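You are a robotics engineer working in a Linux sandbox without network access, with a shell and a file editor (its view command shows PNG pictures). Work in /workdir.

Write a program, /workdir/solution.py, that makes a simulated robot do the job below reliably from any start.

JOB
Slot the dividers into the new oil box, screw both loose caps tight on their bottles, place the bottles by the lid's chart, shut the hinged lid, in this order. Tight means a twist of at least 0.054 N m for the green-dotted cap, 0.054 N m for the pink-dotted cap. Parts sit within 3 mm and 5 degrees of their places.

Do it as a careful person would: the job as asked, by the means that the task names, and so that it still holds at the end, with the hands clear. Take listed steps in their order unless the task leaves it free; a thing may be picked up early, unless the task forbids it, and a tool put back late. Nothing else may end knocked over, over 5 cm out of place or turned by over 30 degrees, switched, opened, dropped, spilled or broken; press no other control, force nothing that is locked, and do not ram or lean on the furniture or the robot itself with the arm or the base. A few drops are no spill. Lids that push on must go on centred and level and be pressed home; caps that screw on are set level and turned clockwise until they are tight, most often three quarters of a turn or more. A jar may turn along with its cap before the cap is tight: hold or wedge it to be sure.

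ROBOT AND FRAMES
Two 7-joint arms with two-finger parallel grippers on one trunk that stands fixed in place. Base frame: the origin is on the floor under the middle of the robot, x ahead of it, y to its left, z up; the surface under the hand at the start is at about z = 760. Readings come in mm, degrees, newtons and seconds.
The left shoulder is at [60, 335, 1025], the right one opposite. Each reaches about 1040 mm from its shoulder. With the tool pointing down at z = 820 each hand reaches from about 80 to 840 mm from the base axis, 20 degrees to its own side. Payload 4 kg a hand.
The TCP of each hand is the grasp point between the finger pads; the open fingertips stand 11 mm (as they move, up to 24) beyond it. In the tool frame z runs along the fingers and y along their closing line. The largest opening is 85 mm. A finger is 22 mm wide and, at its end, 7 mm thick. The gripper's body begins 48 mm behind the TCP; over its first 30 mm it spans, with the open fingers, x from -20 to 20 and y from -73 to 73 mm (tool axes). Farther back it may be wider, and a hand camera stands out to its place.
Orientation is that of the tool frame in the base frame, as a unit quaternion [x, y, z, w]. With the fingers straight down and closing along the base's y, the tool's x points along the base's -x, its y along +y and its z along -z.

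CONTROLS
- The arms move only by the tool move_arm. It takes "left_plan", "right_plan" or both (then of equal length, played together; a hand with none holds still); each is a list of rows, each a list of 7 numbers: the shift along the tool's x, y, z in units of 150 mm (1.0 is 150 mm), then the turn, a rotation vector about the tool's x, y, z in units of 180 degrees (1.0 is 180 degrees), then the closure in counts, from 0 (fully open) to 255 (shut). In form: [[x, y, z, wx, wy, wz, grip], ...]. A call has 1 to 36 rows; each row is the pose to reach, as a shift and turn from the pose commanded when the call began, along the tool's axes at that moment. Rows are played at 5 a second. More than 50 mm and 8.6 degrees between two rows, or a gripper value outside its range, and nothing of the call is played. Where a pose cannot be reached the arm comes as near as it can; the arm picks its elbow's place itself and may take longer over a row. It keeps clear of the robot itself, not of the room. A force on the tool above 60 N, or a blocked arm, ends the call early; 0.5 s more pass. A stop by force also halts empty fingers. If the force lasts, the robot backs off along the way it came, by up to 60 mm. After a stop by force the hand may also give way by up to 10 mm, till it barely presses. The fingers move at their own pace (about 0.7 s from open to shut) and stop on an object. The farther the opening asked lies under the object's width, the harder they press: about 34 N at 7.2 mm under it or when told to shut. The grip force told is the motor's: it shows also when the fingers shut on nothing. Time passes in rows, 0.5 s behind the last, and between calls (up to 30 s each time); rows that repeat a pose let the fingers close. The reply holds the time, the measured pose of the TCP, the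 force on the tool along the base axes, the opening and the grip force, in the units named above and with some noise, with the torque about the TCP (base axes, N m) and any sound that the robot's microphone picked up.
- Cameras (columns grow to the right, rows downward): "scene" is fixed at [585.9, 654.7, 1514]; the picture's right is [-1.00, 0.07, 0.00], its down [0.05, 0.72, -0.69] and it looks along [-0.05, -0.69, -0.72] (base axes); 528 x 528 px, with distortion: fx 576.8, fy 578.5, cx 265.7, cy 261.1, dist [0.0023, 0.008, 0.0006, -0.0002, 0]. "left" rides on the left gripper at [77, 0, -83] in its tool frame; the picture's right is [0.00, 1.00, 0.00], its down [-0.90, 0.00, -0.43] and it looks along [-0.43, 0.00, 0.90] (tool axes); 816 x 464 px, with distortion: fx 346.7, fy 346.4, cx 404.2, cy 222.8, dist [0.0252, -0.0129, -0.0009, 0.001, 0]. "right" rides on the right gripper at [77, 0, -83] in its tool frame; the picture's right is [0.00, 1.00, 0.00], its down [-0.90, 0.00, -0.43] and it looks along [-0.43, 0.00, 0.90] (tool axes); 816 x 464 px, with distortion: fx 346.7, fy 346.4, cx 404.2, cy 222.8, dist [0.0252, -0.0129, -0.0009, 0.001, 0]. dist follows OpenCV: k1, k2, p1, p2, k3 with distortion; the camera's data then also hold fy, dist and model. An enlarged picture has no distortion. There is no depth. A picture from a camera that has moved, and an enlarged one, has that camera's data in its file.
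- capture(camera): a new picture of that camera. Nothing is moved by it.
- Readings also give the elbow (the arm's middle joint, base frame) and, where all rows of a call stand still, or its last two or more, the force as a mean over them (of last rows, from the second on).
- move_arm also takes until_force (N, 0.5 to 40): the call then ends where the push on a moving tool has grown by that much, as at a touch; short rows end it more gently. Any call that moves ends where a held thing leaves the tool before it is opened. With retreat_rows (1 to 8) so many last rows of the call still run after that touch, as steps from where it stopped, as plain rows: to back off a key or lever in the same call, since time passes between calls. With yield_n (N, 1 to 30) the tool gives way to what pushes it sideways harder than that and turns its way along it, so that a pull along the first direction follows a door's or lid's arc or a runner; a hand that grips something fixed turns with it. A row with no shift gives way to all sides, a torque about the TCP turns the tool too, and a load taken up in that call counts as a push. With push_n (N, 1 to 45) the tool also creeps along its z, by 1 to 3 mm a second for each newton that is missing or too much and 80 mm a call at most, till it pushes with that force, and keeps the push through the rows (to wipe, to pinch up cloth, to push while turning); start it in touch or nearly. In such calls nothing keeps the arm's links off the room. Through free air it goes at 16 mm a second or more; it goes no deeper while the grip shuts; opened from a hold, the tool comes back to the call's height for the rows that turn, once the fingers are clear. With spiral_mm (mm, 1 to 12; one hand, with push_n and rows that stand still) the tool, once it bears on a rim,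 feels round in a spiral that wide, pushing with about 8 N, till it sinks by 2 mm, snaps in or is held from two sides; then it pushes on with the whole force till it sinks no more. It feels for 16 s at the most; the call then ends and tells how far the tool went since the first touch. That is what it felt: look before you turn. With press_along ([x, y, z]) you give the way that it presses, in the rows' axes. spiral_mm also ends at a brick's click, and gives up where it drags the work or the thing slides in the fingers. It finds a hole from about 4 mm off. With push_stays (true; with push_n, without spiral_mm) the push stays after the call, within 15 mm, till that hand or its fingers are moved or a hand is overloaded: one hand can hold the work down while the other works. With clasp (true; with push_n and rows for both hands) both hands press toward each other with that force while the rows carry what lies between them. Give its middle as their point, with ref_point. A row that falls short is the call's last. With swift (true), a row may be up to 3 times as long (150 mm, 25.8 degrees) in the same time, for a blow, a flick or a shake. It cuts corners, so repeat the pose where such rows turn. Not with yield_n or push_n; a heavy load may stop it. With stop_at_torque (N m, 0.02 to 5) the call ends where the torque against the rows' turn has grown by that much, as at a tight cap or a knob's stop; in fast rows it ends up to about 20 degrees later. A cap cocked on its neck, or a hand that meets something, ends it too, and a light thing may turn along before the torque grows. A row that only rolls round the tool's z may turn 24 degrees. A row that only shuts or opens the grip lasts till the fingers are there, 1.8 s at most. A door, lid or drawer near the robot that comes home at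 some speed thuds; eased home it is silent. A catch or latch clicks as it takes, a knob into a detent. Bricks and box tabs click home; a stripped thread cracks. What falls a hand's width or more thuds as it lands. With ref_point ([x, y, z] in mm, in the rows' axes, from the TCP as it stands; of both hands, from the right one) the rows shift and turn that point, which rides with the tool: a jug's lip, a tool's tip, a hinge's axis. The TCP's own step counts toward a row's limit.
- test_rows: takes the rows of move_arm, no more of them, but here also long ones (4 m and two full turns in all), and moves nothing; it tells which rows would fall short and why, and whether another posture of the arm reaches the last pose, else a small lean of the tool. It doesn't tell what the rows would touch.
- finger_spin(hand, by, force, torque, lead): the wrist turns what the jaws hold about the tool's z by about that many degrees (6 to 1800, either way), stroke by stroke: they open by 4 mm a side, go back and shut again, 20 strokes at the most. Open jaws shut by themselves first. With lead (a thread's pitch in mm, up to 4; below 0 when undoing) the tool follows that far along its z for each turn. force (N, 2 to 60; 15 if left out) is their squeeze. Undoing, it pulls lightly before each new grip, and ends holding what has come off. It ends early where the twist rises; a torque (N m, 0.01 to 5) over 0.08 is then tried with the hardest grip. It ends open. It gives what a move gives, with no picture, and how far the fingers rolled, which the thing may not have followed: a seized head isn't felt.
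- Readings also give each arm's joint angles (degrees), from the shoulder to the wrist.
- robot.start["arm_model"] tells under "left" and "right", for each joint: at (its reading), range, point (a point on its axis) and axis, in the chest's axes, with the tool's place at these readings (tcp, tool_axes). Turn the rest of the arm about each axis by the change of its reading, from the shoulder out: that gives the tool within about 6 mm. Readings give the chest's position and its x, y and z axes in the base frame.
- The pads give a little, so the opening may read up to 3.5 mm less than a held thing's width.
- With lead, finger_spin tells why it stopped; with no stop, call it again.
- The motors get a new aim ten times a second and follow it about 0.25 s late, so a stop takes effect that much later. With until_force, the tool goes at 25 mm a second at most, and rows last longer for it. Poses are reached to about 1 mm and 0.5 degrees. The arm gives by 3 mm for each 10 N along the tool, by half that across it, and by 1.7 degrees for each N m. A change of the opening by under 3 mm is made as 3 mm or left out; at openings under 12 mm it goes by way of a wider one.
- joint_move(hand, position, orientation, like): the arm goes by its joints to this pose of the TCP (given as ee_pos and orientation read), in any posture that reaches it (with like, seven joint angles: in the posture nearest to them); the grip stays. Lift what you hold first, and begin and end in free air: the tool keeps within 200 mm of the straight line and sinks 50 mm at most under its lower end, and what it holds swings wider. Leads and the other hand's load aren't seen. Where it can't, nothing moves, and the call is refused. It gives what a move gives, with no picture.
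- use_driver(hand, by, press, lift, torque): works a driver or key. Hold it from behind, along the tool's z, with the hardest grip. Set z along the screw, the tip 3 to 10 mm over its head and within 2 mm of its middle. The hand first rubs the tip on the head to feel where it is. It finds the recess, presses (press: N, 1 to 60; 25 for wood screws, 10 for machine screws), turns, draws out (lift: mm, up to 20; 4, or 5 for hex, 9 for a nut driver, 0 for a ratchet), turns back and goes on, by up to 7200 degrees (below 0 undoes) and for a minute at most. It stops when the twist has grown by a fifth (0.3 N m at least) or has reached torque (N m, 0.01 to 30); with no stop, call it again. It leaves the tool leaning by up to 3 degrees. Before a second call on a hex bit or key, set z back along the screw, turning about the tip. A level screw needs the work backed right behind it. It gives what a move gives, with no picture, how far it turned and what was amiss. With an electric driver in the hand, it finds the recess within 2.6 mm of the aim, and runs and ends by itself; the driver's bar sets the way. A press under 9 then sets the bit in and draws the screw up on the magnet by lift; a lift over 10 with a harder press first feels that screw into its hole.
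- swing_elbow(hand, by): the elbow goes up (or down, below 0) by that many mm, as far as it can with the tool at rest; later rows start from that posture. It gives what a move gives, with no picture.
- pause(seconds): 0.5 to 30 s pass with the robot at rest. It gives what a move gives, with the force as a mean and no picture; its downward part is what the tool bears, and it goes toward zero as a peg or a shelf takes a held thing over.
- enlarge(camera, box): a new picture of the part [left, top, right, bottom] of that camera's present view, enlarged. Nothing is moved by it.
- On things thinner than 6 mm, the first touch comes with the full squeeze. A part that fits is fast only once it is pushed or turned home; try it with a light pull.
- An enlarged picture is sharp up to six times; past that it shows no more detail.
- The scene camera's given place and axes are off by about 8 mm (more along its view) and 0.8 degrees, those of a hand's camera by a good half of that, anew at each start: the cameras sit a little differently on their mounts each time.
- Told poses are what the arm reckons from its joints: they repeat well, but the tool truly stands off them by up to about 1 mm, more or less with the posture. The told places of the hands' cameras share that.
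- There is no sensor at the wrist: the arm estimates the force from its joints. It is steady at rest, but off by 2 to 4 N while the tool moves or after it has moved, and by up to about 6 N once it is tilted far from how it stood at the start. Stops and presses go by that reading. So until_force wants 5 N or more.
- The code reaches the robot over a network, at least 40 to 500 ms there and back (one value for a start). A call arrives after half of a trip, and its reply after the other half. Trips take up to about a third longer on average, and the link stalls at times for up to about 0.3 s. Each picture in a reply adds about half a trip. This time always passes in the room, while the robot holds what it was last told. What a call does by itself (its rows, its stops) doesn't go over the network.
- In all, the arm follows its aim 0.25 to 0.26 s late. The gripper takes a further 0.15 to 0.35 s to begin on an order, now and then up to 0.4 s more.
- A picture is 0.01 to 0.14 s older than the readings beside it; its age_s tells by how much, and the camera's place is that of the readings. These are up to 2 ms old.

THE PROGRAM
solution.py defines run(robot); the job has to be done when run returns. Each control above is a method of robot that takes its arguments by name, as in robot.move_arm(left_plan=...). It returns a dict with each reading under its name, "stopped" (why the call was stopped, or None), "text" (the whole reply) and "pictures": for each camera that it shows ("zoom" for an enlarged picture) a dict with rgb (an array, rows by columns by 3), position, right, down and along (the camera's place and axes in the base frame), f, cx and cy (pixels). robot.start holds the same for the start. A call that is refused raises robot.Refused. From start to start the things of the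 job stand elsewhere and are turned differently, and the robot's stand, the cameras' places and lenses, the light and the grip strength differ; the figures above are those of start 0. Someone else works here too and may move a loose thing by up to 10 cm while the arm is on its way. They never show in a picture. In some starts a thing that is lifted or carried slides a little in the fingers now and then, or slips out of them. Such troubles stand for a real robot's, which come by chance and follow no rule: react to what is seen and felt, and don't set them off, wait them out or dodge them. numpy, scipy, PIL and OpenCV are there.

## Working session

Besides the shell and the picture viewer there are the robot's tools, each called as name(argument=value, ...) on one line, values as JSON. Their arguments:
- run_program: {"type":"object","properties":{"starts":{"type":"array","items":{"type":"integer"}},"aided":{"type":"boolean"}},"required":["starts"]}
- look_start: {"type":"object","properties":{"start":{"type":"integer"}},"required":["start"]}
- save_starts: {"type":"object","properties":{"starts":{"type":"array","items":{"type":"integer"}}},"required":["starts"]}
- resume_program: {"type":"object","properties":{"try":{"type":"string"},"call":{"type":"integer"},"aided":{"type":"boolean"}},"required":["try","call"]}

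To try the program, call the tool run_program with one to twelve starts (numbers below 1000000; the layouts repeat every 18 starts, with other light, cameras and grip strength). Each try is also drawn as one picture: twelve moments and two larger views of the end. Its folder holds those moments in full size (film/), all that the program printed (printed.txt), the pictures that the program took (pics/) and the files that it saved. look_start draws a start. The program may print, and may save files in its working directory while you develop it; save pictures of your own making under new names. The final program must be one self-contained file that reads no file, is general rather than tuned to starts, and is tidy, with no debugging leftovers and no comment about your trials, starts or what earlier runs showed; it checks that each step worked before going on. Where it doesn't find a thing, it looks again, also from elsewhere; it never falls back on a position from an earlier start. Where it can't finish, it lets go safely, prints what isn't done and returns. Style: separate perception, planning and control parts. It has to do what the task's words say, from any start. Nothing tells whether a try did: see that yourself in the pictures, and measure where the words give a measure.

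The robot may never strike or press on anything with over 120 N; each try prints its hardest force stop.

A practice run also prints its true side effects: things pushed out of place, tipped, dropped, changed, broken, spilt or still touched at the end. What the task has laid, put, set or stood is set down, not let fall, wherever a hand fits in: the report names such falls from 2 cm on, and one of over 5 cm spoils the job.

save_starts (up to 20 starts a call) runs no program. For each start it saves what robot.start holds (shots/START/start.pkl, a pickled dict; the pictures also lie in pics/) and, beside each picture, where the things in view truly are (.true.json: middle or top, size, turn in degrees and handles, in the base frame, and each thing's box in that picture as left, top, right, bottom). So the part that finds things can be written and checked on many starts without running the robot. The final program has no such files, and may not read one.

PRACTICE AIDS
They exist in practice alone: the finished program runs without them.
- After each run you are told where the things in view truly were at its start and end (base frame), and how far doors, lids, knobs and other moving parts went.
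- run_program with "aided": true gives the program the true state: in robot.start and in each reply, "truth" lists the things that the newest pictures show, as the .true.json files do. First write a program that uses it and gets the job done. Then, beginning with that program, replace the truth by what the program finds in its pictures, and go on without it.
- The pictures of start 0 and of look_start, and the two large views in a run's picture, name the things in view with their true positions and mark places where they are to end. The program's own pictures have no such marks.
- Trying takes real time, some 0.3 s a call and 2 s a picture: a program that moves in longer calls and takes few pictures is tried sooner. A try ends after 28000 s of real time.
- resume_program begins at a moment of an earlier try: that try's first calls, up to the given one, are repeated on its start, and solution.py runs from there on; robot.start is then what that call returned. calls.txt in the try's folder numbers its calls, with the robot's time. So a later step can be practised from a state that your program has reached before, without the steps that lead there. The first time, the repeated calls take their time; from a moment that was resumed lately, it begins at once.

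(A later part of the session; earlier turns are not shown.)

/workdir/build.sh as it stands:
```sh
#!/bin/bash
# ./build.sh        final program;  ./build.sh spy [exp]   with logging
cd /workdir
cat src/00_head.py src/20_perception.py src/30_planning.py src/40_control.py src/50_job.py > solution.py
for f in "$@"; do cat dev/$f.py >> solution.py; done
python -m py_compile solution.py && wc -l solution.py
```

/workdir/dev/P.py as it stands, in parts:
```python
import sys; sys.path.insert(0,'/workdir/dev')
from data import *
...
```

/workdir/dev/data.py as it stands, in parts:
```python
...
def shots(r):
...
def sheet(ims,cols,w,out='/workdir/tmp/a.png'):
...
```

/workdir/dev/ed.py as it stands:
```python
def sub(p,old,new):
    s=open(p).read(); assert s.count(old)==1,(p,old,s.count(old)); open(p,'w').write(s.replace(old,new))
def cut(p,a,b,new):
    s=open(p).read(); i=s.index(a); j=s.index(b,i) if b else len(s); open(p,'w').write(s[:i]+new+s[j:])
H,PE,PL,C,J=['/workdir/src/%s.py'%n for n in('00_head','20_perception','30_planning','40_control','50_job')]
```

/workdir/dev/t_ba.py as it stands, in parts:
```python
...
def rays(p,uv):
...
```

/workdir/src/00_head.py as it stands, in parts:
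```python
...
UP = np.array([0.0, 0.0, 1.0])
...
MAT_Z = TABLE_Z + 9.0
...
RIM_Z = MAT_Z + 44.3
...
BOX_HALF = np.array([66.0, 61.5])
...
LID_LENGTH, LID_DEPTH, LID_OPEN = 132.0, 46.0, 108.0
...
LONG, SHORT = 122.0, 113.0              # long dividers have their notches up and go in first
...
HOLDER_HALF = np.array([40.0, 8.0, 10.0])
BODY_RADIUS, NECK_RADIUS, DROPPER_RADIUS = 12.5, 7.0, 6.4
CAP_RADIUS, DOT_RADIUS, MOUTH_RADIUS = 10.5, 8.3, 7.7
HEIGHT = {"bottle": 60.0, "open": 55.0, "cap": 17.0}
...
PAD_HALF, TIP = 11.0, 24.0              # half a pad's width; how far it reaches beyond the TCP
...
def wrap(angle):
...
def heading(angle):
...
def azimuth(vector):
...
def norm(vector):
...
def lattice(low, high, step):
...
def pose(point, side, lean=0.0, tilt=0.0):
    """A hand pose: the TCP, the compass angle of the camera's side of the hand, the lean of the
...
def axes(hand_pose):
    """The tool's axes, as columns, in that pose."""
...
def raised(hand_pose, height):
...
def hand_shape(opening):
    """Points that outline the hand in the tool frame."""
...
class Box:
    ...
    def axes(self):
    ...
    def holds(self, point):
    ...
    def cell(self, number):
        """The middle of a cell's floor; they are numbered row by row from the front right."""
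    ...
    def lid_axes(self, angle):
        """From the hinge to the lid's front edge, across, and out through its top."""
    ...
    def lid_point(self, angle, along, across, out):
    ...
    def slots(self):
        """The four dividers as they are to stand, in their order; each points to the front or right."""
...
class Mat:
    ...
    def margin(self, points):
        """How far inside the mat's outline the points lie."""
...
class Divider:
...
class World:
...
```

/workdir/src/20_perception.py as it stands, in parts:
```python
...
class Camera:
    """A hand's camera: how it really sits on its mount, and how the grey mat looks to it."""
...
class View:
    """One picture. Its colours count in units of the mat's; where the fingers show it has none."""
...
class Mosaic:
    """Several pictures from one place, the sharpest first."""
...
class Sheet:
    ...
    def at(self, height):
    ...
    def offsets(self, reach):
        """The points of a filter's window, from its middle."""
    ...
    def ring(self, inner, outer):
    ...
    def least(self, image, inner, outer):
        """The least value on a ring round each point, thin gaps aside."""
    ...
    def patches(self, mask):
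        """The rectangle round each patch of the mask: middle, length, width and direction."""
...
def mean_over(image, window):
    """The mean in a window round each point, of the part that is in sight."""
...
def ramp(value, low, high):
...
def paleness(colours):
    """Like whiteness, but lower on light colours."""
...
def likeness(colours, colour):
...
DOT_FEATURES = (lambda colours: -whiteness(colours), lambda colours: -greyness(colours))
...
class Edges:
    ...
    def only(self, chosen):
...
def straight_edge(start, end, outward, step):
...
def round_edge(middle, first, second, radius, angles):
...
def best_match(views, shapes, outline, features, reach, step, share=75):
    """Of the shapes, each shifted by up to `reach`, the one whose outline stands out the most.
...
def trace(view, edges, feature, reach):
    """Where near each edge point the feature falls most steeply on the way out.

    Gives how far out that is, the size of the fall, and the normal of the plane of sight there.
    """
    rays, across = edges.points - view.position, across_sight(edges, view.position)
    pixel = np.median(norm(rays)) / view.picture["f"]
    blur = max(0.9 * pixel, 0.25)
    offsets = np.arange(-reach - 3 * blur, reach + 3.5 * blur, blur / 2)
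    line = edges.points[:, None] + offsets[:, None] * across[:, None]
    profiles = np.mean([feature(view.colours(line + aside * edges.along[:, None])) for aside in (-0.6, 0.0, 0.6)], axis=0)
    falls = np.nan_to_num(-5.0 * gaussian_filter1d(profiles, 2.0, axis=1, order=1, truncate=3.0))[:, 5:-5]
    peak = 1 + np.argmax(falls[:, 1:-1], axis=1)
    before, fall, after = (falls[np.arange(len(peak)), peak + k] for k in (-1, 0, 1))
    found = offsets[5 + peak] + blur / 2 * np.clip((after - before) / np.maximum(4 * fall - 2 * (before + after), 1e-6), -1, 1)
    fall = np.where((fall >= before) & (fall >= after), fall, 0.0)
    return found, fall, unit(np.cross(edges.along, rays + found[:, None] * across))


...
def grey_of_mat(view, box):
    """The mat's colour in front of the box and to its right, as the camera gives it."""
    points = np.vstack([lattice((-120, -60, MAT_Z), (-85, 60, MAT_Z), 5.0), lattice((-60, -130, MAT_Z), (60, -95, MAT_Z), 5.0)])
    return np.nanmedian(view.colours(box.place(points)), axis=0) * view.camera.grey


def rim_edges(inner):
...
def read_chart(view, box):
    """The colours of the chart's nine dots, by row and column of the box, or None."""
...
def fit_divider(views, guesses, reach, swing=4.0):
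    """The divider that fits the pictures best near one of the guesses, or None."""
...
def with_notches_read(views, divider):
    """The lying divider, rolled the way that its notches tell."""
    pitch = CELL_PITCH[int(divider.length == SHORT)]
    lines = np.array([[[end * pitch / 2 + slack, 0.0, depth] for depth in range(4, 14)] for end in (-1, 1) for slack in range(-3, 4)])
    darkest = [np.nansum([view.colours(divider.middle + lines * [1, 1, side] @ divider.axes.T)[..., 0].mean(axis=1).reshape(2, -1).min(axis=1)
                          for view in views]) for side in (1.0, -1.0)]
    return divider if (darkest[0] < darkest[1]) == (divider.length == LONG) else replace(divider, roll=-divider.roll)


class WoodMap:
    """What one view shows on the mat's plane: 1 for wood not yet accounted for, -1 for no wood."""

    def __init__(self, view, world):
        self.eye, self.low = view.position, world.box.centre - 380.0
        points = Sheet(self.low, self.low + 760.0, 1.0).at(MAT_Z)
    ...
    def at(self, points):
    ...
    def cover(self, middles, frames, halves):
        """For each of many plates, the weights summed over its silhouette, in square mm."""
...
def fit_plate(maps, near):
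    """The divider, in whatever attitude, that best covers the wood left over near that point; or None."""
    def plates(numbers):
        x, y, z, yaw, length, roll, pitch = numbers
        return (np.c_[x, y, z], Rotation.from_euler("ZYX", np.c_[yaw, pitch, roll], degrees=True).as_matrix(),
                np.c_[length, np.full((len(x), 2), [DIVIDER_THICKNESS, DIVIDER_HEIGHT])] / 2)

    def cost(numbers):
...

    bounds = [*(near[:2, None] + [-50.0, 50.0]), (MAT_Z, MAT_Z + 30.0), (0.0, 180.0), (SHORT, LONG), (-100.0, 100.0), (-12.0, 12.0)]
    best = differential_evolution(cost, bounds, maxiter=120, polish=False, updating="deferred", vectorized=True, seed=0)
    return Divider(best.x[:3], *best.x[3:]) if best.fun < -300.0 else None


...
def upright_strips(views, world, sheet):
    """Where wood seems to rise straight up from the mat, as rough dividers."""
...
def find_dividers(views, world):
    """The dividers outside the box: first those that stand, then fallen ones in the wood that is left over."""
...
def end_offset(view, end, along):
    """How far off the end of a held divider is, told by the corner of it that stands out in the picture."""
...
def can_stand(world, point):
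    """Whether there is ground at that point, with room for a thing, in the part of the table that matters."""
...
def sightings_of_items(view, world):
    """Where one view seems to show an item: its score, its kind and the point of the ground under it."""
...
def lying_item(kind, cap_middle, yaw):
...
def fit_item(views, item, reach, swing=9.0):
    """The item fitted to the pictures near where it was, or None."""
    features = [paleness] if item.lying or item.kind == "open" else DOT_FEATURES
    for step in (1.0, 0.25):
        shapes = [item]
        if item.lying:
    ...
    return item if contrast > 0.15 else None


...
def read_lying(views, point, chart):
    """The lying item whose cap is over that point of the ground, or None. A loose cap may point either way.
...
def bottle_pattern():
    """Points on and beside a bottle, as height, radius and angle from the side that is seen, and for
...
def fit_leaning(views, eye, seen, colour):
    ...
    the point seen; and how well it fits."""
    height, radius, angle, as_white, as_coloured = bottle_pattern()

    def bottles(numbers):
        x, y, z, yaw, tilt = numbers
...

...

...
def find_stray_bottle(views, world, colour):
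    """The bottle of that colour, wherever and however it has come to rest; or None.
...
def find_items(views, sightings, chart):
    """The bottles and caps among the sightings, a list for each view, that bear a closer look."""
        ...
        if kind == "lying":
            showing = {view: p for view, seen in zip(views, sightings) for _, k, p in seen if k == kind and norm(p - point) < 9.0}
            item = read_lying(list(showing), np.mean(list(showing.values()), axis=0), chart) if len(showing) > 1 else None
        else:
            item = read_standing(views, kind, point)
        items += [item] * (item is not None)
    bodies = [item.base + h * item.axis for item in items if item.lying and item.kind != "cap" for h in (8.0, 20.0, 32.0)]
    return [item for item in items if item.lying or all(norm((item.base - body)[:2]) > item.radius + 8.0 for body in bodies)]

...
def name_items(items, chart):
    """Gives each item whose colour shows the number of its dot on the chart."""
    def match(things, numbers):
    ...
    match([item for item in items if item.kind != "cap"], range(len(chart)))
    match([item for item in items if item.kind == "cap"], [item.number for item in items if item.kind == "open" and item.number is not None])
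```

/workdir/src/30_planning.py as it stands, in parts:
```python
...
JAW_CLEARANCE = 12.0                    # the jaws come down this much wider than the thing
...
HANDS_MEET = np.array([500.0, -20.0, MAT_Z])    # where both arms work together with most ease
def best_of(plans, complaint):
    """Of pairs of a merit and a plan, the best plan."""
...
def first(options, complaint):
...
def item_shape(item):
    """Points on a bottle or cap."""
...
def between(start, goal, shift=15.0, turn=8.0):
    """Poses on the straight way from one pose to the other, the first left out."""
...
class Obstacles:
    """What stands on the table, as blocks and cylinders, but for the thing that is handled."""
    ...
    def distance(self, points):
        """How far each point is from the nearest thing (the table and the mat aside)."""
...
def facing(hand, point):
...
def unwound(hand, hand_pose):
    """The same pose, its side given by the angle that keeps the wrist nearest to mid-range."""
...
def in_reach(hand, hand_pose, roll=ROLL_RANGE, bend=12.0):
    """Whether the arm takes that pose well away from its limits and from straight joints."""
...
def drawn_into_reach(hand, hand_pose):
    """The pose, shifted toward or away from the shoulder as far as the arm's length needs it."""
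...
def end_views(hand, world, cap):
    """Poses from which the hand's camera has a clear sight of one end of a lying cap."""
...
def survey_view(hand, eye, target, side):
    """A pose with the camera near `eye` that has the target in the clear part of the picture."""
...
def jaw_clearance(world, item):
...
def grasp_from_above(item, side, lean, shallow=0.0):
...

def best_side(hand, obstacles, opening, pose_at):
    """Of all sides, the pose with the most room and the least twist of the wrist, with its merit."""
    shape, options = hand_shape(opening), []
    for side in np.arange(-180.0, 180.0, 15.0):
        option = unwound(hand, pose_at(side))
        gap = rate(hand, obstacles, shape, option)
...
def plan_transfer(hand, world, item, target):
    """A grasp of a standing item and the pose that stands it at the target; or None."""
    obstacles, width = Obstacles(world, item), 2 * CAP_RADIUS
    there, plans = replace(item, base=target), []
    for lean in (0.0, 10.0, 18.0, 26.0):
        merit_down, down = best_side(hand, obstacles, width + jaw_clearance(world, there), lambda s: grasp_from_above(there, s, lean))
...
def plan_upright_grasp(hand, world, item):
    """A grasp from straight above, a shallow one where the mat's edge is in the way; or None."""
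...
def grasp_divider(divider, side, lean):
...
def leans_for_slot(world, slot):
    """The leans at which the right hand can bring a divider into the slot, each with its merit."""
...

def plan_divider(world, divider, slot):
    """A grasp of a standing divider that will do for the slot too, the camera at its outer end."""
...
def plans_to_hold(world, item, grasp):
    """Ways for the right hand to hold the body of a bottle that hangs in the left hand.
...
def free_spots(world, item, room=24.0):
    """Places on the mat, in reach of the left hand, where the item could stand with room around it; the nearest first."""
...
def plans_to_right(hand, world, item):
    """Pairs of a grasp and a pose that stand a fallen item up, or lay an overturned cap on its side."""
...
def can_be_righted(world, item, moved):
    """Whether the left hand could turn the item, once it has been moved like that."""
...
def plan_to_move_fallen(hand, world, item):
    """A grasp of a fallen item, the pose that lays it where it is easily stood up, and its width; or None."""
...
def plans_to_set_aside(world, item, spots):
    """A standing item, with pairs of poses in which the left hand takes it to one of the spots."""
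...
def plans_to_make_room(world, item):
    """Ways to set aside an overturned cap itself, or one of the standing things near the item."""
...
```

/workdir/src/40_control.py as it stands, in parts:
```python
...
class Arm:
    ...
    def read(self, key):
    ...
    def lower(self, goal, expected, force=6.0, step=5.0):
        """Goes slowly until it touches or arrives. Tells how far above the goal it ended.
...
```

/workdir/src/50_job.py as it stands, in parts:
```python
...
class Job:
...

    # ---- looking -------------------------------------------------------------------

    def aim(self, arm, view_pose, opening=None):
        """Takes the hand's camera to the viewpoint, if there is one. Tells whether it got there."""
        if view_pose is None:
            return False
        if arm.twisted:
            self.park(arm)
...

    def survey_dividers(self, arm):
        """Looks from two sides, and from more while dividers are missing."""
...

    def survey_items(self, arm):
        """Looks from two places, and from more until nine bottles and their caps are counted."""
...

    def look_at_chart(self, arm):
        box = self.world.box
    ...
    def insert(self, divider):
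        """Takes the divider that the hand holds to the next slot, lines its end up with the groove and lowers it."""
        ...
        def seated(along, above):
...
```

```bash
cd /workdir && mkdir -p old && cp -r src old/src_0730 && cd dev && cat > /tmp/e.py <<'E'
from ed import *
def lines(path,edits):
    L=open(path).read().split('\n')
    for key in sorted(edits,key=lambda k:-(k[0] if isinstance(k,tuple) else k)):
        a,b=key if isinstance(key,tuple) else (key,key)
        L[a-1:b]=edits[key].strip('\n').split('\n')
    open(path,'w').write('\n'.join(L))
lines(H,{(196,197):'''
        body = self.point(0.0, 0.0, (MAT_Z + RIM_Z) / 2), self.axes * [1, 1, -1], np.r_[BOX_HALF, (RIM_Z - MAT_Z) / 2]
        middle = self.lid_point(angle, LID_LENGTH / 2, 0.0, LID_DEPTH / 2)
        return [body, (middle, self.lid_axes(angle), np.r_[BOX_HALF, LID_DEPTH / 2])]
'''})
lines(PE,{
239:'''
    profiles = np.mean([feature(view.colours(line + aside * edges.along[:, None]))
                        for aside in (-0.6, 0.0, 0.6)], axis=0)
''',
243:'''
    vertex = (after - before) / np.maximum(4 * fall - 2 * (before + after), 1e-6)
    found = offsets[5 + peak] + blur / 2 * np.clip(vertex, -1, 1)
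''',
285:'''
    points = np.vstack([lattice((-120, -60, MAT_Z), (-85, 60, MAT_Z), 5.0),
                        lattice((-60, -130, MAT_Z), (60, -95, MAT_Z), 5.0)])
''',
301:'''
    """The box, known well or roughly, fitted to its rim in these views; or None. Can find the camera's mount too."""
''',
380:'''
    beside_holder = np.abs((edges.points - divider.middle) @ frame[:, 0]) > HOLDER_HALF[0] + 5.0
    return edges if divider.roll else edges.only(beside_holder)
''',
(387,388):'''
        shapes = [replace(guess, yaw=guess.yaw + turn) for guess in guesses for turn in turns]
        divider, shift, contrast = best_match(views, shapes, divider_outline, [views[0].camera.wood], reach, step, 55)
''',
(396,399):'''
    lines = np.array([[[end * pitch / 2 + slack, 0.0, depth] for depth in range(4, 14)]
                      for end in (-1, 1) for slack in range(-3, 4)])

    def darkest(side):
        points = divider.middle + lines * [1, 1, side] @ divider.axes.T
        return np.nansum([view.colours(points)[..., 0].mean(axis=1).reshape(2, -1).min(axis=1) for view in views])

    notches_on_top = darkest(1.0) < darkest(-1.0)
    return divider if notches_on_top == (divider.length == LONG) else replace(divider, roll=-divider.roll)
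''',
415:'''
        on_mat = self.eye[:2] + rays[..., :2] * (MAT_Z - self.eye[2]) / rays[..., 2:]
        return (on_mat - self.low)[..., ::-1].astype(np.float32)
''',
429:'''
        points = middles[:, None] + np.einsum("nij,nkj->nki", frames, face * halves[:, None])
        return areas * self.at(points).mean(axis=1)
''',
442:'''
        covered = np.mean([wood_map.cover(middles, frames, halves) for wood_map in maps], axis=0)
        return 200.0 * np.maximum(sunk, 0.0) - 20.0 * np.minimum(sunk, 0.0) - covered
''',
444:'''
    bounds = [*(near[:2, None] + [-50.0, 50.0]), (MAT_Z, MAT_Z + 30.0),
              (0.0, 180.0), (SHORT, LONG), (-100.0, 100.0), (-12.0, 12.0)]
''',
454:'''
    middle = np.r_[rough.middle[:2], MAT_Z + height / 2]
    exact = fit_divider(views, [Divider(middle, rough.yaw, length, roll) for length in (LONG, SHORT)], 9.0)
''',
(460,463):'''
    layers = np.array([view.camera.wood(view.colours(sheet.at(MAT_Z + h))) for view in views for h in (8.0, 26.0)])
    wood = (np.nan_to_num(layers, nan=1.0).min(axis=0) > 0.7) & np.isfinite(layers).any(axis=0)
    wood &= world.mat.margin(sheet.at(MAT_Z)) > 3.0
    wood = cv2.morphologyEx(wood.astype(np.uint8), cv2.MORPH_CLOSE, sheet.ring(0.0, 3.0))
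    return [Divider(middle, yaw, length) for middle, length, width, yaw in sheet.patches(wood)
''',
470:'''
    in_holders = [Divider(middle, azimuth(frame[:, 0]), LONG) for middle, frame, _ in world.holders]
    for rough in upright_strips(views, world, sheet) + in_holders:
''',
477:'''
        left_over = np.mean([wood_map.at(points) for wood_map in maps], axis=0)
        left_over = cv2.GaussianBlur(np.maximum(left_over, 0.0), (0, 0), 9.0)
''',
494:'''
    if np.median(fall) > 0.4:
        return outward * np.median(normals @ (view.position - start) / (normals @ outward))
    return np.zeros(3)
''',
525:'''
    highest = (smooth > 0.0) & (smooth == maximum_filter(smooth, span))
    return sorted(zip(*np.nonzero(highest)), key=lambda index: -scores[index])
''',
535:'''
        around = mean_over(paleness(colours), sheet.ring(16.0, 18.0))
        return sheet.least(paleness(colours), 0.0, 6.5) - np.fmax(around, 0.8)
''',
552:'''
            doubted = kind != "lying" and any(norm(point - place) < 5.0 for place in world.doubted)
            if can_stand(world, point) and not doubted:
''',
(567,568):'''
    span = (half - 2.0) * item.axis
    edges = [straight_edge(middle + CAP_RADIUS * out - span, middle + CAP_RADIUS * out + span, out, 1.5)
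             for out in (-side, side)]
''',
571:'''
        end = round_edge(*face, CAP_RADIUS - 0.7, np.linspace(-1.0, 1.0, 9))
        edges.append(replace(end, outward=np.tile(way, (9, 1))))
''',
(589,590):'''
            turns = np.arange(-swing, swing + 0.1, 6.0 * step)
            shapes = [lying_item(item.kind, middle, azimuth(item.axis) + turn) for turn in turns]
        shape, shift, contrast = best_match(views, shapes, outline, features, reach, step, share)
''',
630:'''
    spots = np.array(list(product(np.arange(*span, 1.5), (-18.0, -6.0, -2.0, 2.0, 6.0, 18.0), [0.0])))
''',
(668,671):'''
    groups = [((45.0, 51.5, 58.0), [CAP_RADIUS], arc, 1.0, 0.0),                # the cap
              ((46.0, 51.5, 57.0), [CAP_RADIUS + 2.5], sides, -0.5, 0.0),       # beside it
              ((40.0, 63.0), [CAP_RADIUS], arc[1:4], -0.5, 0.0),                # under and over it
              ([60.0], [5.5], np.arange(6.0), 0.0, 0.3),                        # its dot
              ((8.0, 14.0, 22.0, 28.0), [BODY_RADIUS], arc, 0.0, 1.0),          # the label
              ((8.0, 18.0, 28.0), [BODY_RADIUS + 2.5], sides, 0.0, -0.5),       # beside it
              ((2.0, 34.0), [BODY_RADIUS], arc[1:4], 0.0, -0.5)]                # under and over it
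''',
(692,693):'''
            colours = view.colours(bases[:, None] + pattern @ frames)
            white = np.nan_to_num(ramp(paleness(colours), 0.8, 1.4))
            scores.append(white @ as_white + likeness(colours, colour) @ as_coloured)
''',
697:'''
    best = differential_evolution(cost, bounds, maxiter=70, popsize=24, **GLOBAL_SEARCH)
''',
(735,736):'''
            showing = {view: p for view, seen in zip(views, sightings) for _, k, p in seen
                       if k == kind and norm(p - point) < 9.0}
            item = None
            if len(showing) > 1:
                item = read_lying(list(showing), np.mean(list(showing.values()), axis=0), chart)
''',
(740,741):'''
    bodies = [item.base + height * item.axis for item in items if item.lying and item.kind != "cap"
              for height in (8.0, 20.0, 32.0)]
    return [item for item in items
            if item.lying or all(norm((item.base - body)[:2]) > item.radius + 8.0 for body in bodies)]
''',
745:'''
    """Whether there are nine bottles with their numbers, a cap for each open one, and at most that many to spare."""
''',
759:'''
    match([item for item in items if item.kind == "cap"],
          [item.number for item in items if item.kind == "open" and item.number is not None])
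'''})
sub(PE,'''else DOT_FEATURES
''','''else DOT_FEATURES
    outline, share = (lying_outline, 55) if item.lying else (top_outline, 75)
''')
sub(PE,'''as_coloured = bottle_pattern()
''','''as_coloured = bottle_pattern()
    pattern = np.c_[height, radius * np.cos(angle), radius * np.sin(angle)]
''')
sub(PE,'maxiter=120, polish=False, updating="deferred", vectorized=True, seed=0)','maxiter=120, **GLOBAL_SEARCH)')
sub(PE,'''-------------------------------------------

@dataclass
class Edges''','''-------------------------------------------

GLOBAL_SEARCH = {"polish": False, "updating": "deferred", "vectorized": True, "seed": 0}


@dataclass
class Edges''')
sub(PE,"        items += [item] * (item is not None)\n","        if item is not None:\n            items.append(item)\n")
lines(PL,{
172:'''
            line = cap.middle + np.outer(np.arange(15.0, 200.0, 5.0), sight)
            if abs(sight @ cap.axis) > 0.45 and obstacles.distance(line).min() > 8.0:
''',
255:'''
    failures = sum(norm(failed[:3] - hand_pose[:3]) < 8.0 and abs(wrap(2 * (failed[3] - hand_pose[3]))) < 40.0
                   for failed in obstacles.failed)
''',
(275,277):'''
        merit_down, down = best_side(hand, obstacles, there, jaw_clearance(world, there), lean)
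        if down is not None:
            merit_up, up = best_side(hand, obstacles, item, jaw_clearance(world, item), lean)
''',
287:'''
        _, grasp = best_side(hand, obstacles, item, JAW_CLEARANCE, 0.0, shallow)
''',
310:'''
        up = unwound("right", grasp_divider(divider, divider.yaw + flip, lean))
        down = unwound("right", grasp_divider(slot, slot.yaw, lean))
''',
328:'''
    places = (-10.0, -100.0, 0.0), (-10.0, -120.0, 0.0), (-100.0, -20.0, 90.0)
    for (x, y, turn), flip in product(places, (0.0, 180.0)):
''',
(338,339):'''
    def rank(divider):
        in_the_way = abs(divider.roll) not in (0.0, 90.0) or world.box.holds(divider.middle)
        return in_the_way, divider.length == slot.length, not divider.roll

    return best_of([(rank(d), d) for d in world.dividers if d.roll or d.length == slot.length],
                   "no divider for the next slot is in sight")
''',
345:'''
    point = np.r_[divider.middle[:2], tips + TIP] + along * heading(divider.yaw)
    return unwound("right", pose(point, divider.yaw + flip))
''',
(398,399):'''
    places = (front, 50.0), (front, 10.0), (front, -30.0), (-50.0, right), (-10.0, right)
    spots = sorted((world.box.point(x, y, MAT_Z) for x, y in places), key=lambda spot: norm(spot - HANDS_MEET))
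    for lift, side, spot in product((60.0, 85.0), (90.0, 75.0), spots):
''',
410:'''
    """Places on the mat, in the left hand's reach, where the item could stand with room around it; nearest first."""
''',
443:'''
            turning = between(raised(flat, 50.0), raised(erect, 30.0), 100.0, 15.0)
            if (all(in_reach(hand, p, 125.0, 25.0) for p in reversed(turning))
''',
487:'''
        unchanged = norm(laid.middle - item.middle) < 15.0 and laid.axis @ item.axis > 0.9
        if unchanged or obstacles.distance(item_shape(laid)).min() < 15.0:
''',
(511,512):'''
        spots = (spot for spot in free_spots(world, item, 35.0)[::3]
                 if can_be_righted(world, item, replace(item, base=spot + HEIGHT[item.kind] * UP)))
        yield from plans_to_set_aside(world, item, spots)
''',
515:'''
            spots = (spot for spot in free_spots(world, other) if norm(spot - item.middle) > 110.0)
            yield from plans_to_set_aside(world, other, spots)
'''})
sub(PL,'''def best_side(hand, obstacles, opening, pose_at):
    """Of all sides, the pose with the most room and the least twist of the wrist, with its merit."""
    shape, options = hand_shape(opening), []''','''def best_side(hand, obstacles, item, clearance, lean, shallow=0.0):
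    """Of the grasps from above, the one with the most room and the least twist of the wrist, with its merit."""
    shape, options = hand_shape(2 * CAP_RADIUS + clearance), []''')
sub(PL,'pose_at(side))','grasp_from_above(item, side, lean, shallow))')
sub(PL,'''    obstacles, width = Obstacles(world, item), 2 * CAP_RADIUS
    there, plans = replace(item, base=target), []
''','''    obstacles, there, plans = Obstacles(world, item), replace(item, base=target), []
''')
sub(PL,'''def plan_divider(''','''def best_lean(world, slot, most=90.0):
    """Of those leans, the best one that is no more than that."""
    leans = leans_for_slot(world, slot)
    return best_of([(merit, lean) for lean, merit in leans.items() if lean <= most], "the slot is out of reach")


def plan_divider(''')
lines(J,{
(9,11):'''
DIVIDER_VIEWS = (((-130.0, -190.0), (-10.0, -190.0), 90.0),     # the eye's and the target's x, y from the box; side
                 ((110.0, -190.0), (-10.0, -190.0), 90.0),
                 ((-60.0, -90.0), (-30.0, -140.0), -90.0),
                 ((-10.0, -290.0), (-10.0, -160.0), -90.0),
''',
84:'''
            eye = middle + height * UP + 60.0 * heading(side + turn)
            if self.aim(arm, survey_view(arm.name, eye, middle, side + turn)):
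''',
98:'''
                sure = len(views) > 2 or not any(divider.roll for divider in world.dividers)
                if sure and len(world.dividers) >= 4 - world.seated:
''',
150:'''
                above = pose(cap.middle + 230.0 * UP, facing(arm.name, cap.middle))
                return self.aim(arm, drawn_into_reach(arm.name, above))
''',
214:'''
        """Turns one of the fallen items toward upright; else moves one, or what is in its way, to allow that."""
''',
272:'''
        lean = best_lean(world, slot, 0.0)
''',
314:'''
            entered = arm.lower(seated(nudge, depth - 10.0), 12.0, 5.0, 2.5) < 2.0
            if entered and arm.lower(seated(nudge, -1.5), 10.5, 8.0) < 10.5:
''',
(328,329):'''
        above = unwound(arm.name, raised(grasp_divider(slot, slot.yaw, best_lean(self.world, slot)), 35.0))
''',
424:'''
        arms = (self.left, self.right) if world.box.centre[1] > 0 else (self.right, self.left)
        for arm, side in product(arms, (90.0, -90.0)):
'''})
E
PYTHONPATH=.:$PYTHONPATH python /tmp/e.py; cd ..; ./build.sh; awk 'length>120{print FILENAME":"FNR":"$0}' src/*.py; diff -U1 old/src_0730/50_job.py src/50_job.py | grep -v '^@@' | cut -c1-130
```

```text
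--- old/src_0730/50_job.py	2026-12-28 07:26:04.024730762 +0000
+++ src/50_job.py	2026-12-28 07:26:04.050681020 +0000
 OVERVIEWS = ((500.0, -40.0, 1120.0), (590.0, -80.0, 1060.0), (420.0, -40.0, 1120.0), (540.0, -180.0, 1080.0))
-DIVIDER_VIEWS = (((-130.0, -190.0), (-10.0, -190.0), 90.0), ((110.0, -190.0), (-10.0, -190.0), 90.0),   # eye, target; side
-                 ((-60.0, -90.0), (-30.0, -140.0), -90.0), ((-10.0, -290.0), (-10.0, -160.0), -90.0),
-                 ((-150.0, 0.0), (-100.0, -20.0), -90.0))
+DIVIDER_VIEWS = (((-130.0, -190.0), (-10.0, -190.0), 90.0),     # the eye's and the target's x, y from the box; side
+                 ((110.0, -190.0), (-10.0, -190.0), 90.0),
+                 ((-60.0, -90.0), (-30.0, -140.0), -90.0),
+                 ((-10.0, -290.0), (-10.0, -160.0), -90.0),
 SURVEY_PLACES = ((-30.0, 30.0, 0.0), (-30.0, 290.0, 0.0), (-190.0, 200.0, 90.0),      # x, y from the box; side
         for turn, height in ((0.0, 270.0), (0.0, 420.0), (70.0, 420.0), (-70.0, 420.0)):
-            if self.aim(arm, survey_view(arm.name, middle + height * UP + 60.0 * heading(side + turn), middle, side + turn)):
+            eye = middle + height * UP + 60.0 * heading(side + turn)
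+            if self.aim(arm, survey_view(arm.name, eye, middle, side + turn)):
                 with suppress(Setback):
                 world.dividers = find_dividers(views, world)
-                if len(world.dividers) >= 4 - world.seated and (len(views) > 2 or not any(d.roll for d in world.dividers)):
+                sure = len(views) > 2 or not any(divider.roll for divider in world.dividers)
+                if sure and len(world.dividers) >= 4 - world.seated:
                     break
                 cap.base, cap.axis = found.base, found.axis
-                return self.aim(arm, drawn_into_reach(arm.name, pose(cap.middle + 230.0 * UP, facing(arm.name, cap.middle))))
+                above = pose(cap.middle + 230.0 * UP, facing(arm.name, cap.middle))
+                return self.aim(arm, drawn_into_reach(arm.name, above))
         return False
     def stand_up(self, *items):
-        """Turns one of the fallen items toward upright; else moves one, or what is in its way, so that this can be done."""
+        """Turns one of the fallen items toward upright; else moves one, or what is in its way, to allow that."""
         world, left = self.world, self.left
         world, left, right = self.world, self.left, self.right
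-        lean = best_of([(merit, lean) for lean, merit in leans_for_slot(world, slot).items() if lean <= 0.0], "the slot is out of
+        lean = best_lean(world, slot, 0.0)
         self.pinch(divider, plan_pinch(world, divider, 8.0), DIVIDER_HEIGHT - 1.0)
             arm.move([seated(nudge, depth + 9.0)])
-            if arm.lower(seated(nudge, depth - 10.0), 12.0, 5.0, 2.5) < 2.0 and arm.lower(seated(nudge, -1.5), 10.5, 8.0) < 10.5:
+            entered = arm.lower(seated(nudge, depth - 10.0), 12.0, 5.0, 2.5) < 2.0
+            if entered and arm.lower(seated(nudge, -1.5), 10.5, 8.0) < 10.5:
                 break
         arm, slot = self.right, self.world.box.slots()[self.world.seated]
-        lean = best_of([(merit, lean) for lean, merit in leans_for_slot(self.world, slot).items()], "the slot is out of reach")
-        above = unwound(arm.name, raised(grasp_divider(slot, slot.yaw, lean), 35.0))
+        above = unwound(arm.name, raised(grasp_divider(slot, slot.yaw, best_lean(self.world, slot)), 35.0))
         arm.travel(self.world, above, 0.0)
         self.look_at_box(self.left, 0.0)
-        for arm, side in product((self.left, self.right) if world.box.centre[1] > 0 else (self.right, self.left), (90.0, -90.0)):
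+        arms = (self.left, self.right) if world.box.centre[1] > 0 else (self.right, self.left)
+        for arm, side in product(arms, (90.0, -90.0)):
             poses, openings = zip(*lid_path(world.box, side, 25.0 if arm is self.left else -25.0))  File "solution.py", line 1887
    DIVIDER_VIEWS = (((-130.0, -190.0), (-10.0, -190.0), 90.0),     # the eye's and the target's x, y from the box; side
                    ^
SyntaxError: '(' was never closed
```

```bash
cd /workdir/dev && cat > /tmp/e.py <<'E'
from ed import *
sub(J,'''(-10.0, -160.0), -90.0),
''','''(-10.0, -160.0), -90.0),
                 ((-150.0, 0.0), (-100.0, -20.0), -90.0))
''')
E
PYTHONPATH=.:$PYTHONPATH python /tmp/e.py; cd ..; ./build.sh; cat > dev/t_same.py <<'E'
import sys,types,numpy as np; sys.path.insert(0,'/workdir/dev')
from data import *
from itertools import islice
def load(d):
    m=types.ModuleType(d.replace('/','_')); sys.modules[m.__name__]=m
    for f in ('00_head','20_perception','30_planning','40_control','50_job'): exec(compile(open(f'/workdir/{d}/{f}.py').read(),f,'exec'),m.__dict__)
    return m
def flat(x):
    if x is None: return [-999.]
    if isinstance(x,str): return [len(x)]
    if hasattr(x,'__dataclass_fields__'): return flat(list(vars(x).values()))
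    if isinstance(x,(list,tuple)): return [v for y in x for v in flat(y)]
    return np.ravel(x).astype(float).tolist()
def results(M,s):
    def W(x):
        c=M.Camera(); c.mount,c.grey=x['mount'].copy(),x['grey'].copy(); return M.View(c,x['pic'],x['pose'],x['width'])
    def safe(f,*a):
        try: return f(*a)
        except M.Setback as e: return str(e)
    wo=lambda x:M.World(M.Box(*x['box']),M.Mat(**x['mat'])); out={}
    x=[x for x in s if x['tag']=='look_at_chart'][-1]; chart=out['chart']=M.read_chart(W(x),M.Box(*x['box'])); out['grey']=M.grey_of_mat(W(s[2]),M.Box(*x['box']))
    def groups(tag,n):
        g=[]
        for k,x in enumerate(s):
            if x['tag']==tag and x['target'] is None:
                if g and g[-1][-1]==k-n and np.linalg.norm(x['pose'][:3]-s[g[-1][0]]['pose'][:3])>25: g[-1].append(k)
                else: g.append([k])
        return g
    holders=[]
    for g in groups('survey_dividers',2):
        w=wo(s[g[0]]); w.holders=holders; w.seated=sum('divider' in t['name'] and 789<t['centre'][2]<792 and w.box.holds(np.array(t['centre'])) for t in s[g[0]]['truth'])
        w.dividers=out['div',g[0]]=M.find_dividers([M.Mosaic([W(s[k-1]),W(s[k])]) for k in g],w); holders=w.holders=holders or [d.holder for d in w.dividers]
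        slot=w.box.slots()[min(w.seated,3)]; d=safe(M.next_divider,w,slot); out['next',g[0]]=d
        if not isinstance(d,str): out['pl',g[0]]=safe(M.plan_to_lay_flat,w,d) if d.roll else safe(M.plan_divider,w,d,slot)
    for k,x in enumerate(s):
        if x['tag']=='insert' and x['target'] is not None: out['end',k]=M.end_offset(W(x),x['target']+20*M.UP,M.heading(x['pose'][3]))
    G=groups('survey_items',3)
    for g in G[:2]+[g for g in G[2:] if len(g)>2][:2]:
        w=wo(s[g[0]+1]); w.seated=4; ms=[M.Mosaic([W(s[k+1]),W(s[k+2]),W(s[k])]) for k in g]; sg=[M.sightings_of_items(m,w) for m in ms]
        w.items=M.find_items(ms,sg,chart); M.name_items(w.items,chart); out['items',g[0]]=w.items
        for n in set(range(9))-{b.number for b in w.bottles}: out['stray',g[0]]=M.find_stray_bottle(ms,w,chart[n])
        for j,i in enumerate(w.items):
            if i.upright and j%3==0:
                up=M.plan_upright_grasp('left',w,i); out['up',g[0],j]=[up,M.plan_transfer('left',w,i,w.box.cell(4)),up is not None and list(M.plans_to_hold(w,i,up))]
            elif not i.upright: out['fallen',g[0],j]=[list(islice(M.plans_to_right('left',w,i),2)),list(islice(M.end_views('left',w,i),2)),i.overturned or M.plan_to_move_fallen('left',w,i),list(islice(M.plans_to_make_room(w,i),1))]
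    return out
A,B=load(sys.argv[1]),load('src')
for r in sys.argv[2:]:
    s=shots(r); a,b=results(A,s),results(B,s)
    print(r,len(a),len(b),[k for k in a if len(flat(a[k]))!=len(flat(b.get(k))) or not np.allclose(flat(a[k]),flat(b[k]),atol=1e-3,equal_nan=True)],flush=True)
E
cd dev; (OMP_NUM_THREADS=1 python t_same.py old/src_0730 034_start418 033_start600 & OMP_NUM_THREADS=1 python t_same.py old/src_0730 034_start53 034_start404; wait) 2>&1 | tail -20
```

```text
2471 solution.py
034_start53 30 30 []
034_start418 30 30 []
034_start404 21 21 []
033_start600 32 32 []
```

```bash
cd /workdir && cat > dev/lint.py <<'E'
import ast,builtins,re,symtable,sys
src=open('/workdir/solution.py').read(); t=ast.parse(src)
top=symtable.symtable(src,'s','exec'); G={s.get_name() for s in top.get_symbols() if s.is_assigned() or s.is_imported() or s.is_namespace()}
def walk(tb):
    for s in tb.get_symbols():
        if s.is_global() and s.is_referenced() and s.get_name() not in G and not hasattr(builtins,s.get_name()): print('undefined',tb.get_name(),s.get_name())
    for c in tb.get_children(): walk(c)
walk(top)
names=[n.id for n in ast.walk(t) if isinstance(n,ast.Name) and isinstance(n.ctx,ast.Load)]+[n.attr for n in ast.walk(t) if isinstance(n,ast.Attribute) and isinstance(n.ctx,ast.Load)]
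for n in G|{f.name for f in ast.walk(t) if isinstance(f,ast.FunctionDef)}:
    if n not in names and not n.startswith('__') and n!='run': print('unused',n)
for f in ast.walk(t):
    if isinstance(f,ast.FunctionDef):
        L={n.id for n in ast.walk(f) if isinstance(n,ast.Name) and isinstance(n.ctx,ast.Load)}
        for v in {n.id for n in ast.walk(f) if isinstance(n,ast.Name) and isinstance(n.ctx,ast.Store)}|{a.arg for a in f.args.args}:
            if v not in L and v not in('_','self'): print('unused local',f.name,v)
print('long',sum(len(l)>120 for l in src.split('\n')),'trailing',sum(l!=l.rstrip() for l in src.split('\n')))
E
python dev/lint.py; ./build.sh spy
```

```text
undefined top self
undefined top self
long 0 trailing 0
2569 solution.py
```

run_program(starts=[700,701,702,703,704,705,706,707,708,709,710,711], aided=true)

```text
start 700: the program ran to its end; ended at 1084 s after 633 calls; force stops 0; side effects: none; picture: runs/035_start700/film.png
truly, at the start (base frame, mm): long divider middle [610.0, -215.0, 785.0], turned -90.0 degrees; short divider middle [510.0, -215.0, 785.0], turned -90.0 degrees; long divider middle [560.0, -215.0, 785.0], turned -90.0 degrees; short divider middle [460.0, -215.0, 785.0], turned -90.0 degrees; patchouli oil bottle middle [553.0, 145.0, 799.0], turned 27.0 degrees; lime oil bottle middle [454.0, 101.0, 797.0], turned 180.0 degrees; clove oil bottle middle [610.0, 105.0, 799.0], turned -91.0 degrees; jasmine oil bottle middle [637.0, 337.0, 790.0], turned -25.0 degrees; chamomile oil bottle middle [587.0, 302.0, 790.0], turned -52.0 degrees; rose oil bottle middle [490.0, 159.0, 797.0], turned -80.0 degrees; pepper oil bottle middle [550.0, 101.0, 799.0], turned -93.0 degrees; mandarin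 oil bottle middle [469.0, 216.0, 799.0], turned 93.0 degrees; juniper oil bottle middle [610.0, 159.0, 799.0], turned -69.0 degrees; green-dotted cap middle [415.0, 78.0, 778.0], turned -42.0 degrees; pink-dotted cap middle [424.0, 184.0, 778.0], turned 54.0 degrees; hinged lid middle [653.0, -20.0, 868.0], turned to 108.0 degrees (shut 0.0, open 108.0)
truly, at the end (base frame, mm): long divider middle [540.0, -3.0, 790.0], turned 0.0 degrees; short divider middle [561.0, -21.0, 790.0], turned -90.0 degrees; long divider middle [540.0, -40.0, 790.0], turned 0.0 degrees; short divider middle [521.0, -21.0, 790.0], turned -90.0 degrees; patchouli oil bottle middle [580.0, 16.0, 804.0], turned -3.0 degrees; lime oil bottle middle [581.0, -21.0, 802.0], turned 108.0 degrees; clove oil bottle middle [581.0, -58.0, 804.0], turned -121.0 degrees; jasmine oil bottle middle [541.0, 16.0, 804.0], turned -70.0 degrees; chamomile oil bottle middle [540.0, -20.0, 804.0], turned -93.0 degrees; rose oil bottle middle [542.0, -57.0, 802.0], turned 174.0 degrees; pepper oil bottle middle [501.0, 16.0, 804.0], turned -63.0 degrees; mandarin oil bottle middle [501.0, -21.0, 804.0], turned 48.0 degrees; juniper oil bottle middle [501.0, -57.0, 804.0], turned -99.0 degrees; green-dotted cap middle [581.0, -21.0, 825.0], turned 147.0 degrees; pink-dotted cap middle [542.0, -57.0, 825.0], turned -98.0 degrees; hinged lid middle [540.0, -21.0, 840.0], turned to -0.0 degrees (shut 0.0, open 108.0)
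truly, parts that move: hinged lid turns from 0 (shut) to 108 (open) degrees: 108 at the start, -0 to 108 on the way, -0 at the end
                                                                                                                                                                                                                                                                                                                                                                                                                                                                                                                                                                                                                                                                                                                                                                                                                                                                                                                                                                                                                                                                                                                                                                                                                                                                                                                                                                                                                                                                                                                                                                                                                                                                                                                                                                                                                                                                                                                                                                                                                                                                                                                                                                                                                                                                                                                                                            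                                                                                                                                                                                                                   
END t 1083.5 cpu 40

start 701: the program ran to its end; ended at 1240 s after 703 calls; force stops 0; side effects: none; picture: runs/035_start701/film.png
truly, at the start (base frame, mm): long divider middle [710.0, -215.0, 785.0], turned -90.0 degrees; short divider middle [610.0, -215.0, 785.0], turned -90.0 degrees; long divider middle [660.0, -215.0, 785.0], turned -90.0 degrees; short divider middle [560.0, -215.0, 785.0], turned -90.0 degrees; patchouli oil bottle middle [637.0, 145.0, 799.0], turned 110.0 degrees; lime oil bottle middle [590.0, 105.0, 797.0], turned -78.0 degrees; clove oil bottle middle [725.0, 107.0, 799.0], turned -100.0 degrees; jasmine oil bottle middle [735.0, 228.0, 799.0], turned 16.0 degrees; chamomile oil bottle middle [693.0, 225.0, 799.0], turned -84.0 degrees; rose oil bottle middle [590.0, 159.0, 797.0], turned -80.0 degrees; pepper oil bottle middle [650.0, 101.0, 799.0], turned -93.0 degrees; mandarin oil bottle middle [562.0, 298.0, 773.0], turned 2.0 degrees; juniper oil bottle middle [735.0, 156.0, 799.0], turned 83.0 degrees; green-dotted cap middle [477.0, 63.0, 770.0], turned -87.0 degrees; pink-dotted cap middle [544.0, 148.0, 778.0], turned -138.0 degrees; hinged lid middle [753.0, -20.0, 868.0], turned to 108.0 degrees (shut 0.0, open 108.0)
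truly, at the end (base frame, mm): long divider middle [641.0, -3.0, 790.0], turned 0.0 degrees; short divider middle [661.0, -21.0, 790.0], turned -90.0 degrees; long divider middle [640.0, -40.0, 790.0], turned 0.0 degrees; short divider middle [621.0, -21.0, 790.0], turned -90.0 degrees; patchouli oil bottle middle [681.0, 15.0, 804.0], turned 80.0 degrees; lime oil bottle middle [681.0, -21.0, 802.0], turned -128.0 degrees; clove oil bottle middle [681.0, -58.0, 804.0], turned -100.0 degrees; jasmine oil bottle middle [642.0, 15.0, 804.0], turned -14.0 degrees; chamomile oil bottle middle [642.0, -20.0, 804.0], turned -114.0 degrees; rose oil bottle middle [641.0, -58.0, 802.0], turned 158.0 degrees; pepper oil bottle middle [601.0, 16.0, 804.0], turned -63.0 degrees; mandarin oil bottle middle [602.0, -21.0, 804.0], turned -108.0 degrees; juniper oil bottle middle [601.0, -59.0, 804.0], turned -36.0 degrees; green-dotted cap middle [681.0, -21.0, 825.0], turned -92.0 degrees; pink-dotted cap middle [641.0, -58.0, 825.0], turned 74.0 degrees; hinged lid middle [640.0, -21.0, 840.0], turned to -0.0 degrees (shut 0.0, open 108.0)
truly, parts that move: hinged lid turns from 0 (shut) to 108 (open) degrees: 108 at the start, -0 to 108 on the way, -0 at the end
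                                                                                                                                                                                                                                                                                                                                                                                                                                                                                                                                                                                                                                                                                                                                                                                                                                                                                                                                                                                                                                                                                                                                                                                                                                                                                                                                                                                                                                                                                                                                                                                                                                                                                                                                                                                                                                                                                                                                                                                                                                                                                                                                                                                                                                                                                                                                                                                                                                                                                                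                                                                               
END t 1240.0 cpu 38

start 702: the program ran to its end; ended at 1151 s after 750 calls; force stops 0; side effects: none; picture: runs/035_start702/film.png
truly, at the start (base frame, mm): long divider middle [660.0, -215.0, 785.0], turned -90.0 degrees; short divider middle [560.0, -215.0, 785.0], turned -90.0 degrees; long divider middle [610.0, -215.0, 785.0], turned -90.0 degrees; short divider middle [510.0, -215.0, 785.0], turned -90.0 degrees; patchouli oil bottle middle [600.0, 163.0, 799.0], turned -115.0 degrees; lime oil bottle middle [540.0, 105.0, 797.0], turned -78.0 degrees; clove oil bottle middle [660.0, 105.0, 799.0], turned -91.0 degrees; jasmine oil bottle middle [660.0, 221.0, 799.0], turned -104.0 degrees; chamomile oil bottle middle [607.0, 297.0, 773.0], turned -6.0 degrees; rose oil bottle middle [540.0, 159.0, 797.0], turned -80.0 degrees; pepper oil bottle middle [600.0, 101.0, 799.0], turned -93.0 degrees; mandarin oil bottle middle [544.0, 299.0, 772.0], turned 173.0 degrees; juniper oil bottle middle [660.0, 159.0, 799.0], turned -69.0 degrees; green-dotted cap middle [432.0, 130.0, 770.0], turned -97.0 degrees; pink-dotted cap middle [495.0, 183.0, 778.0], turned -113.0 degrees; hinged lid middle [703.0, -20.0, 868.0], turned to 108.0 degrees (shut 0.0, open 108.0)
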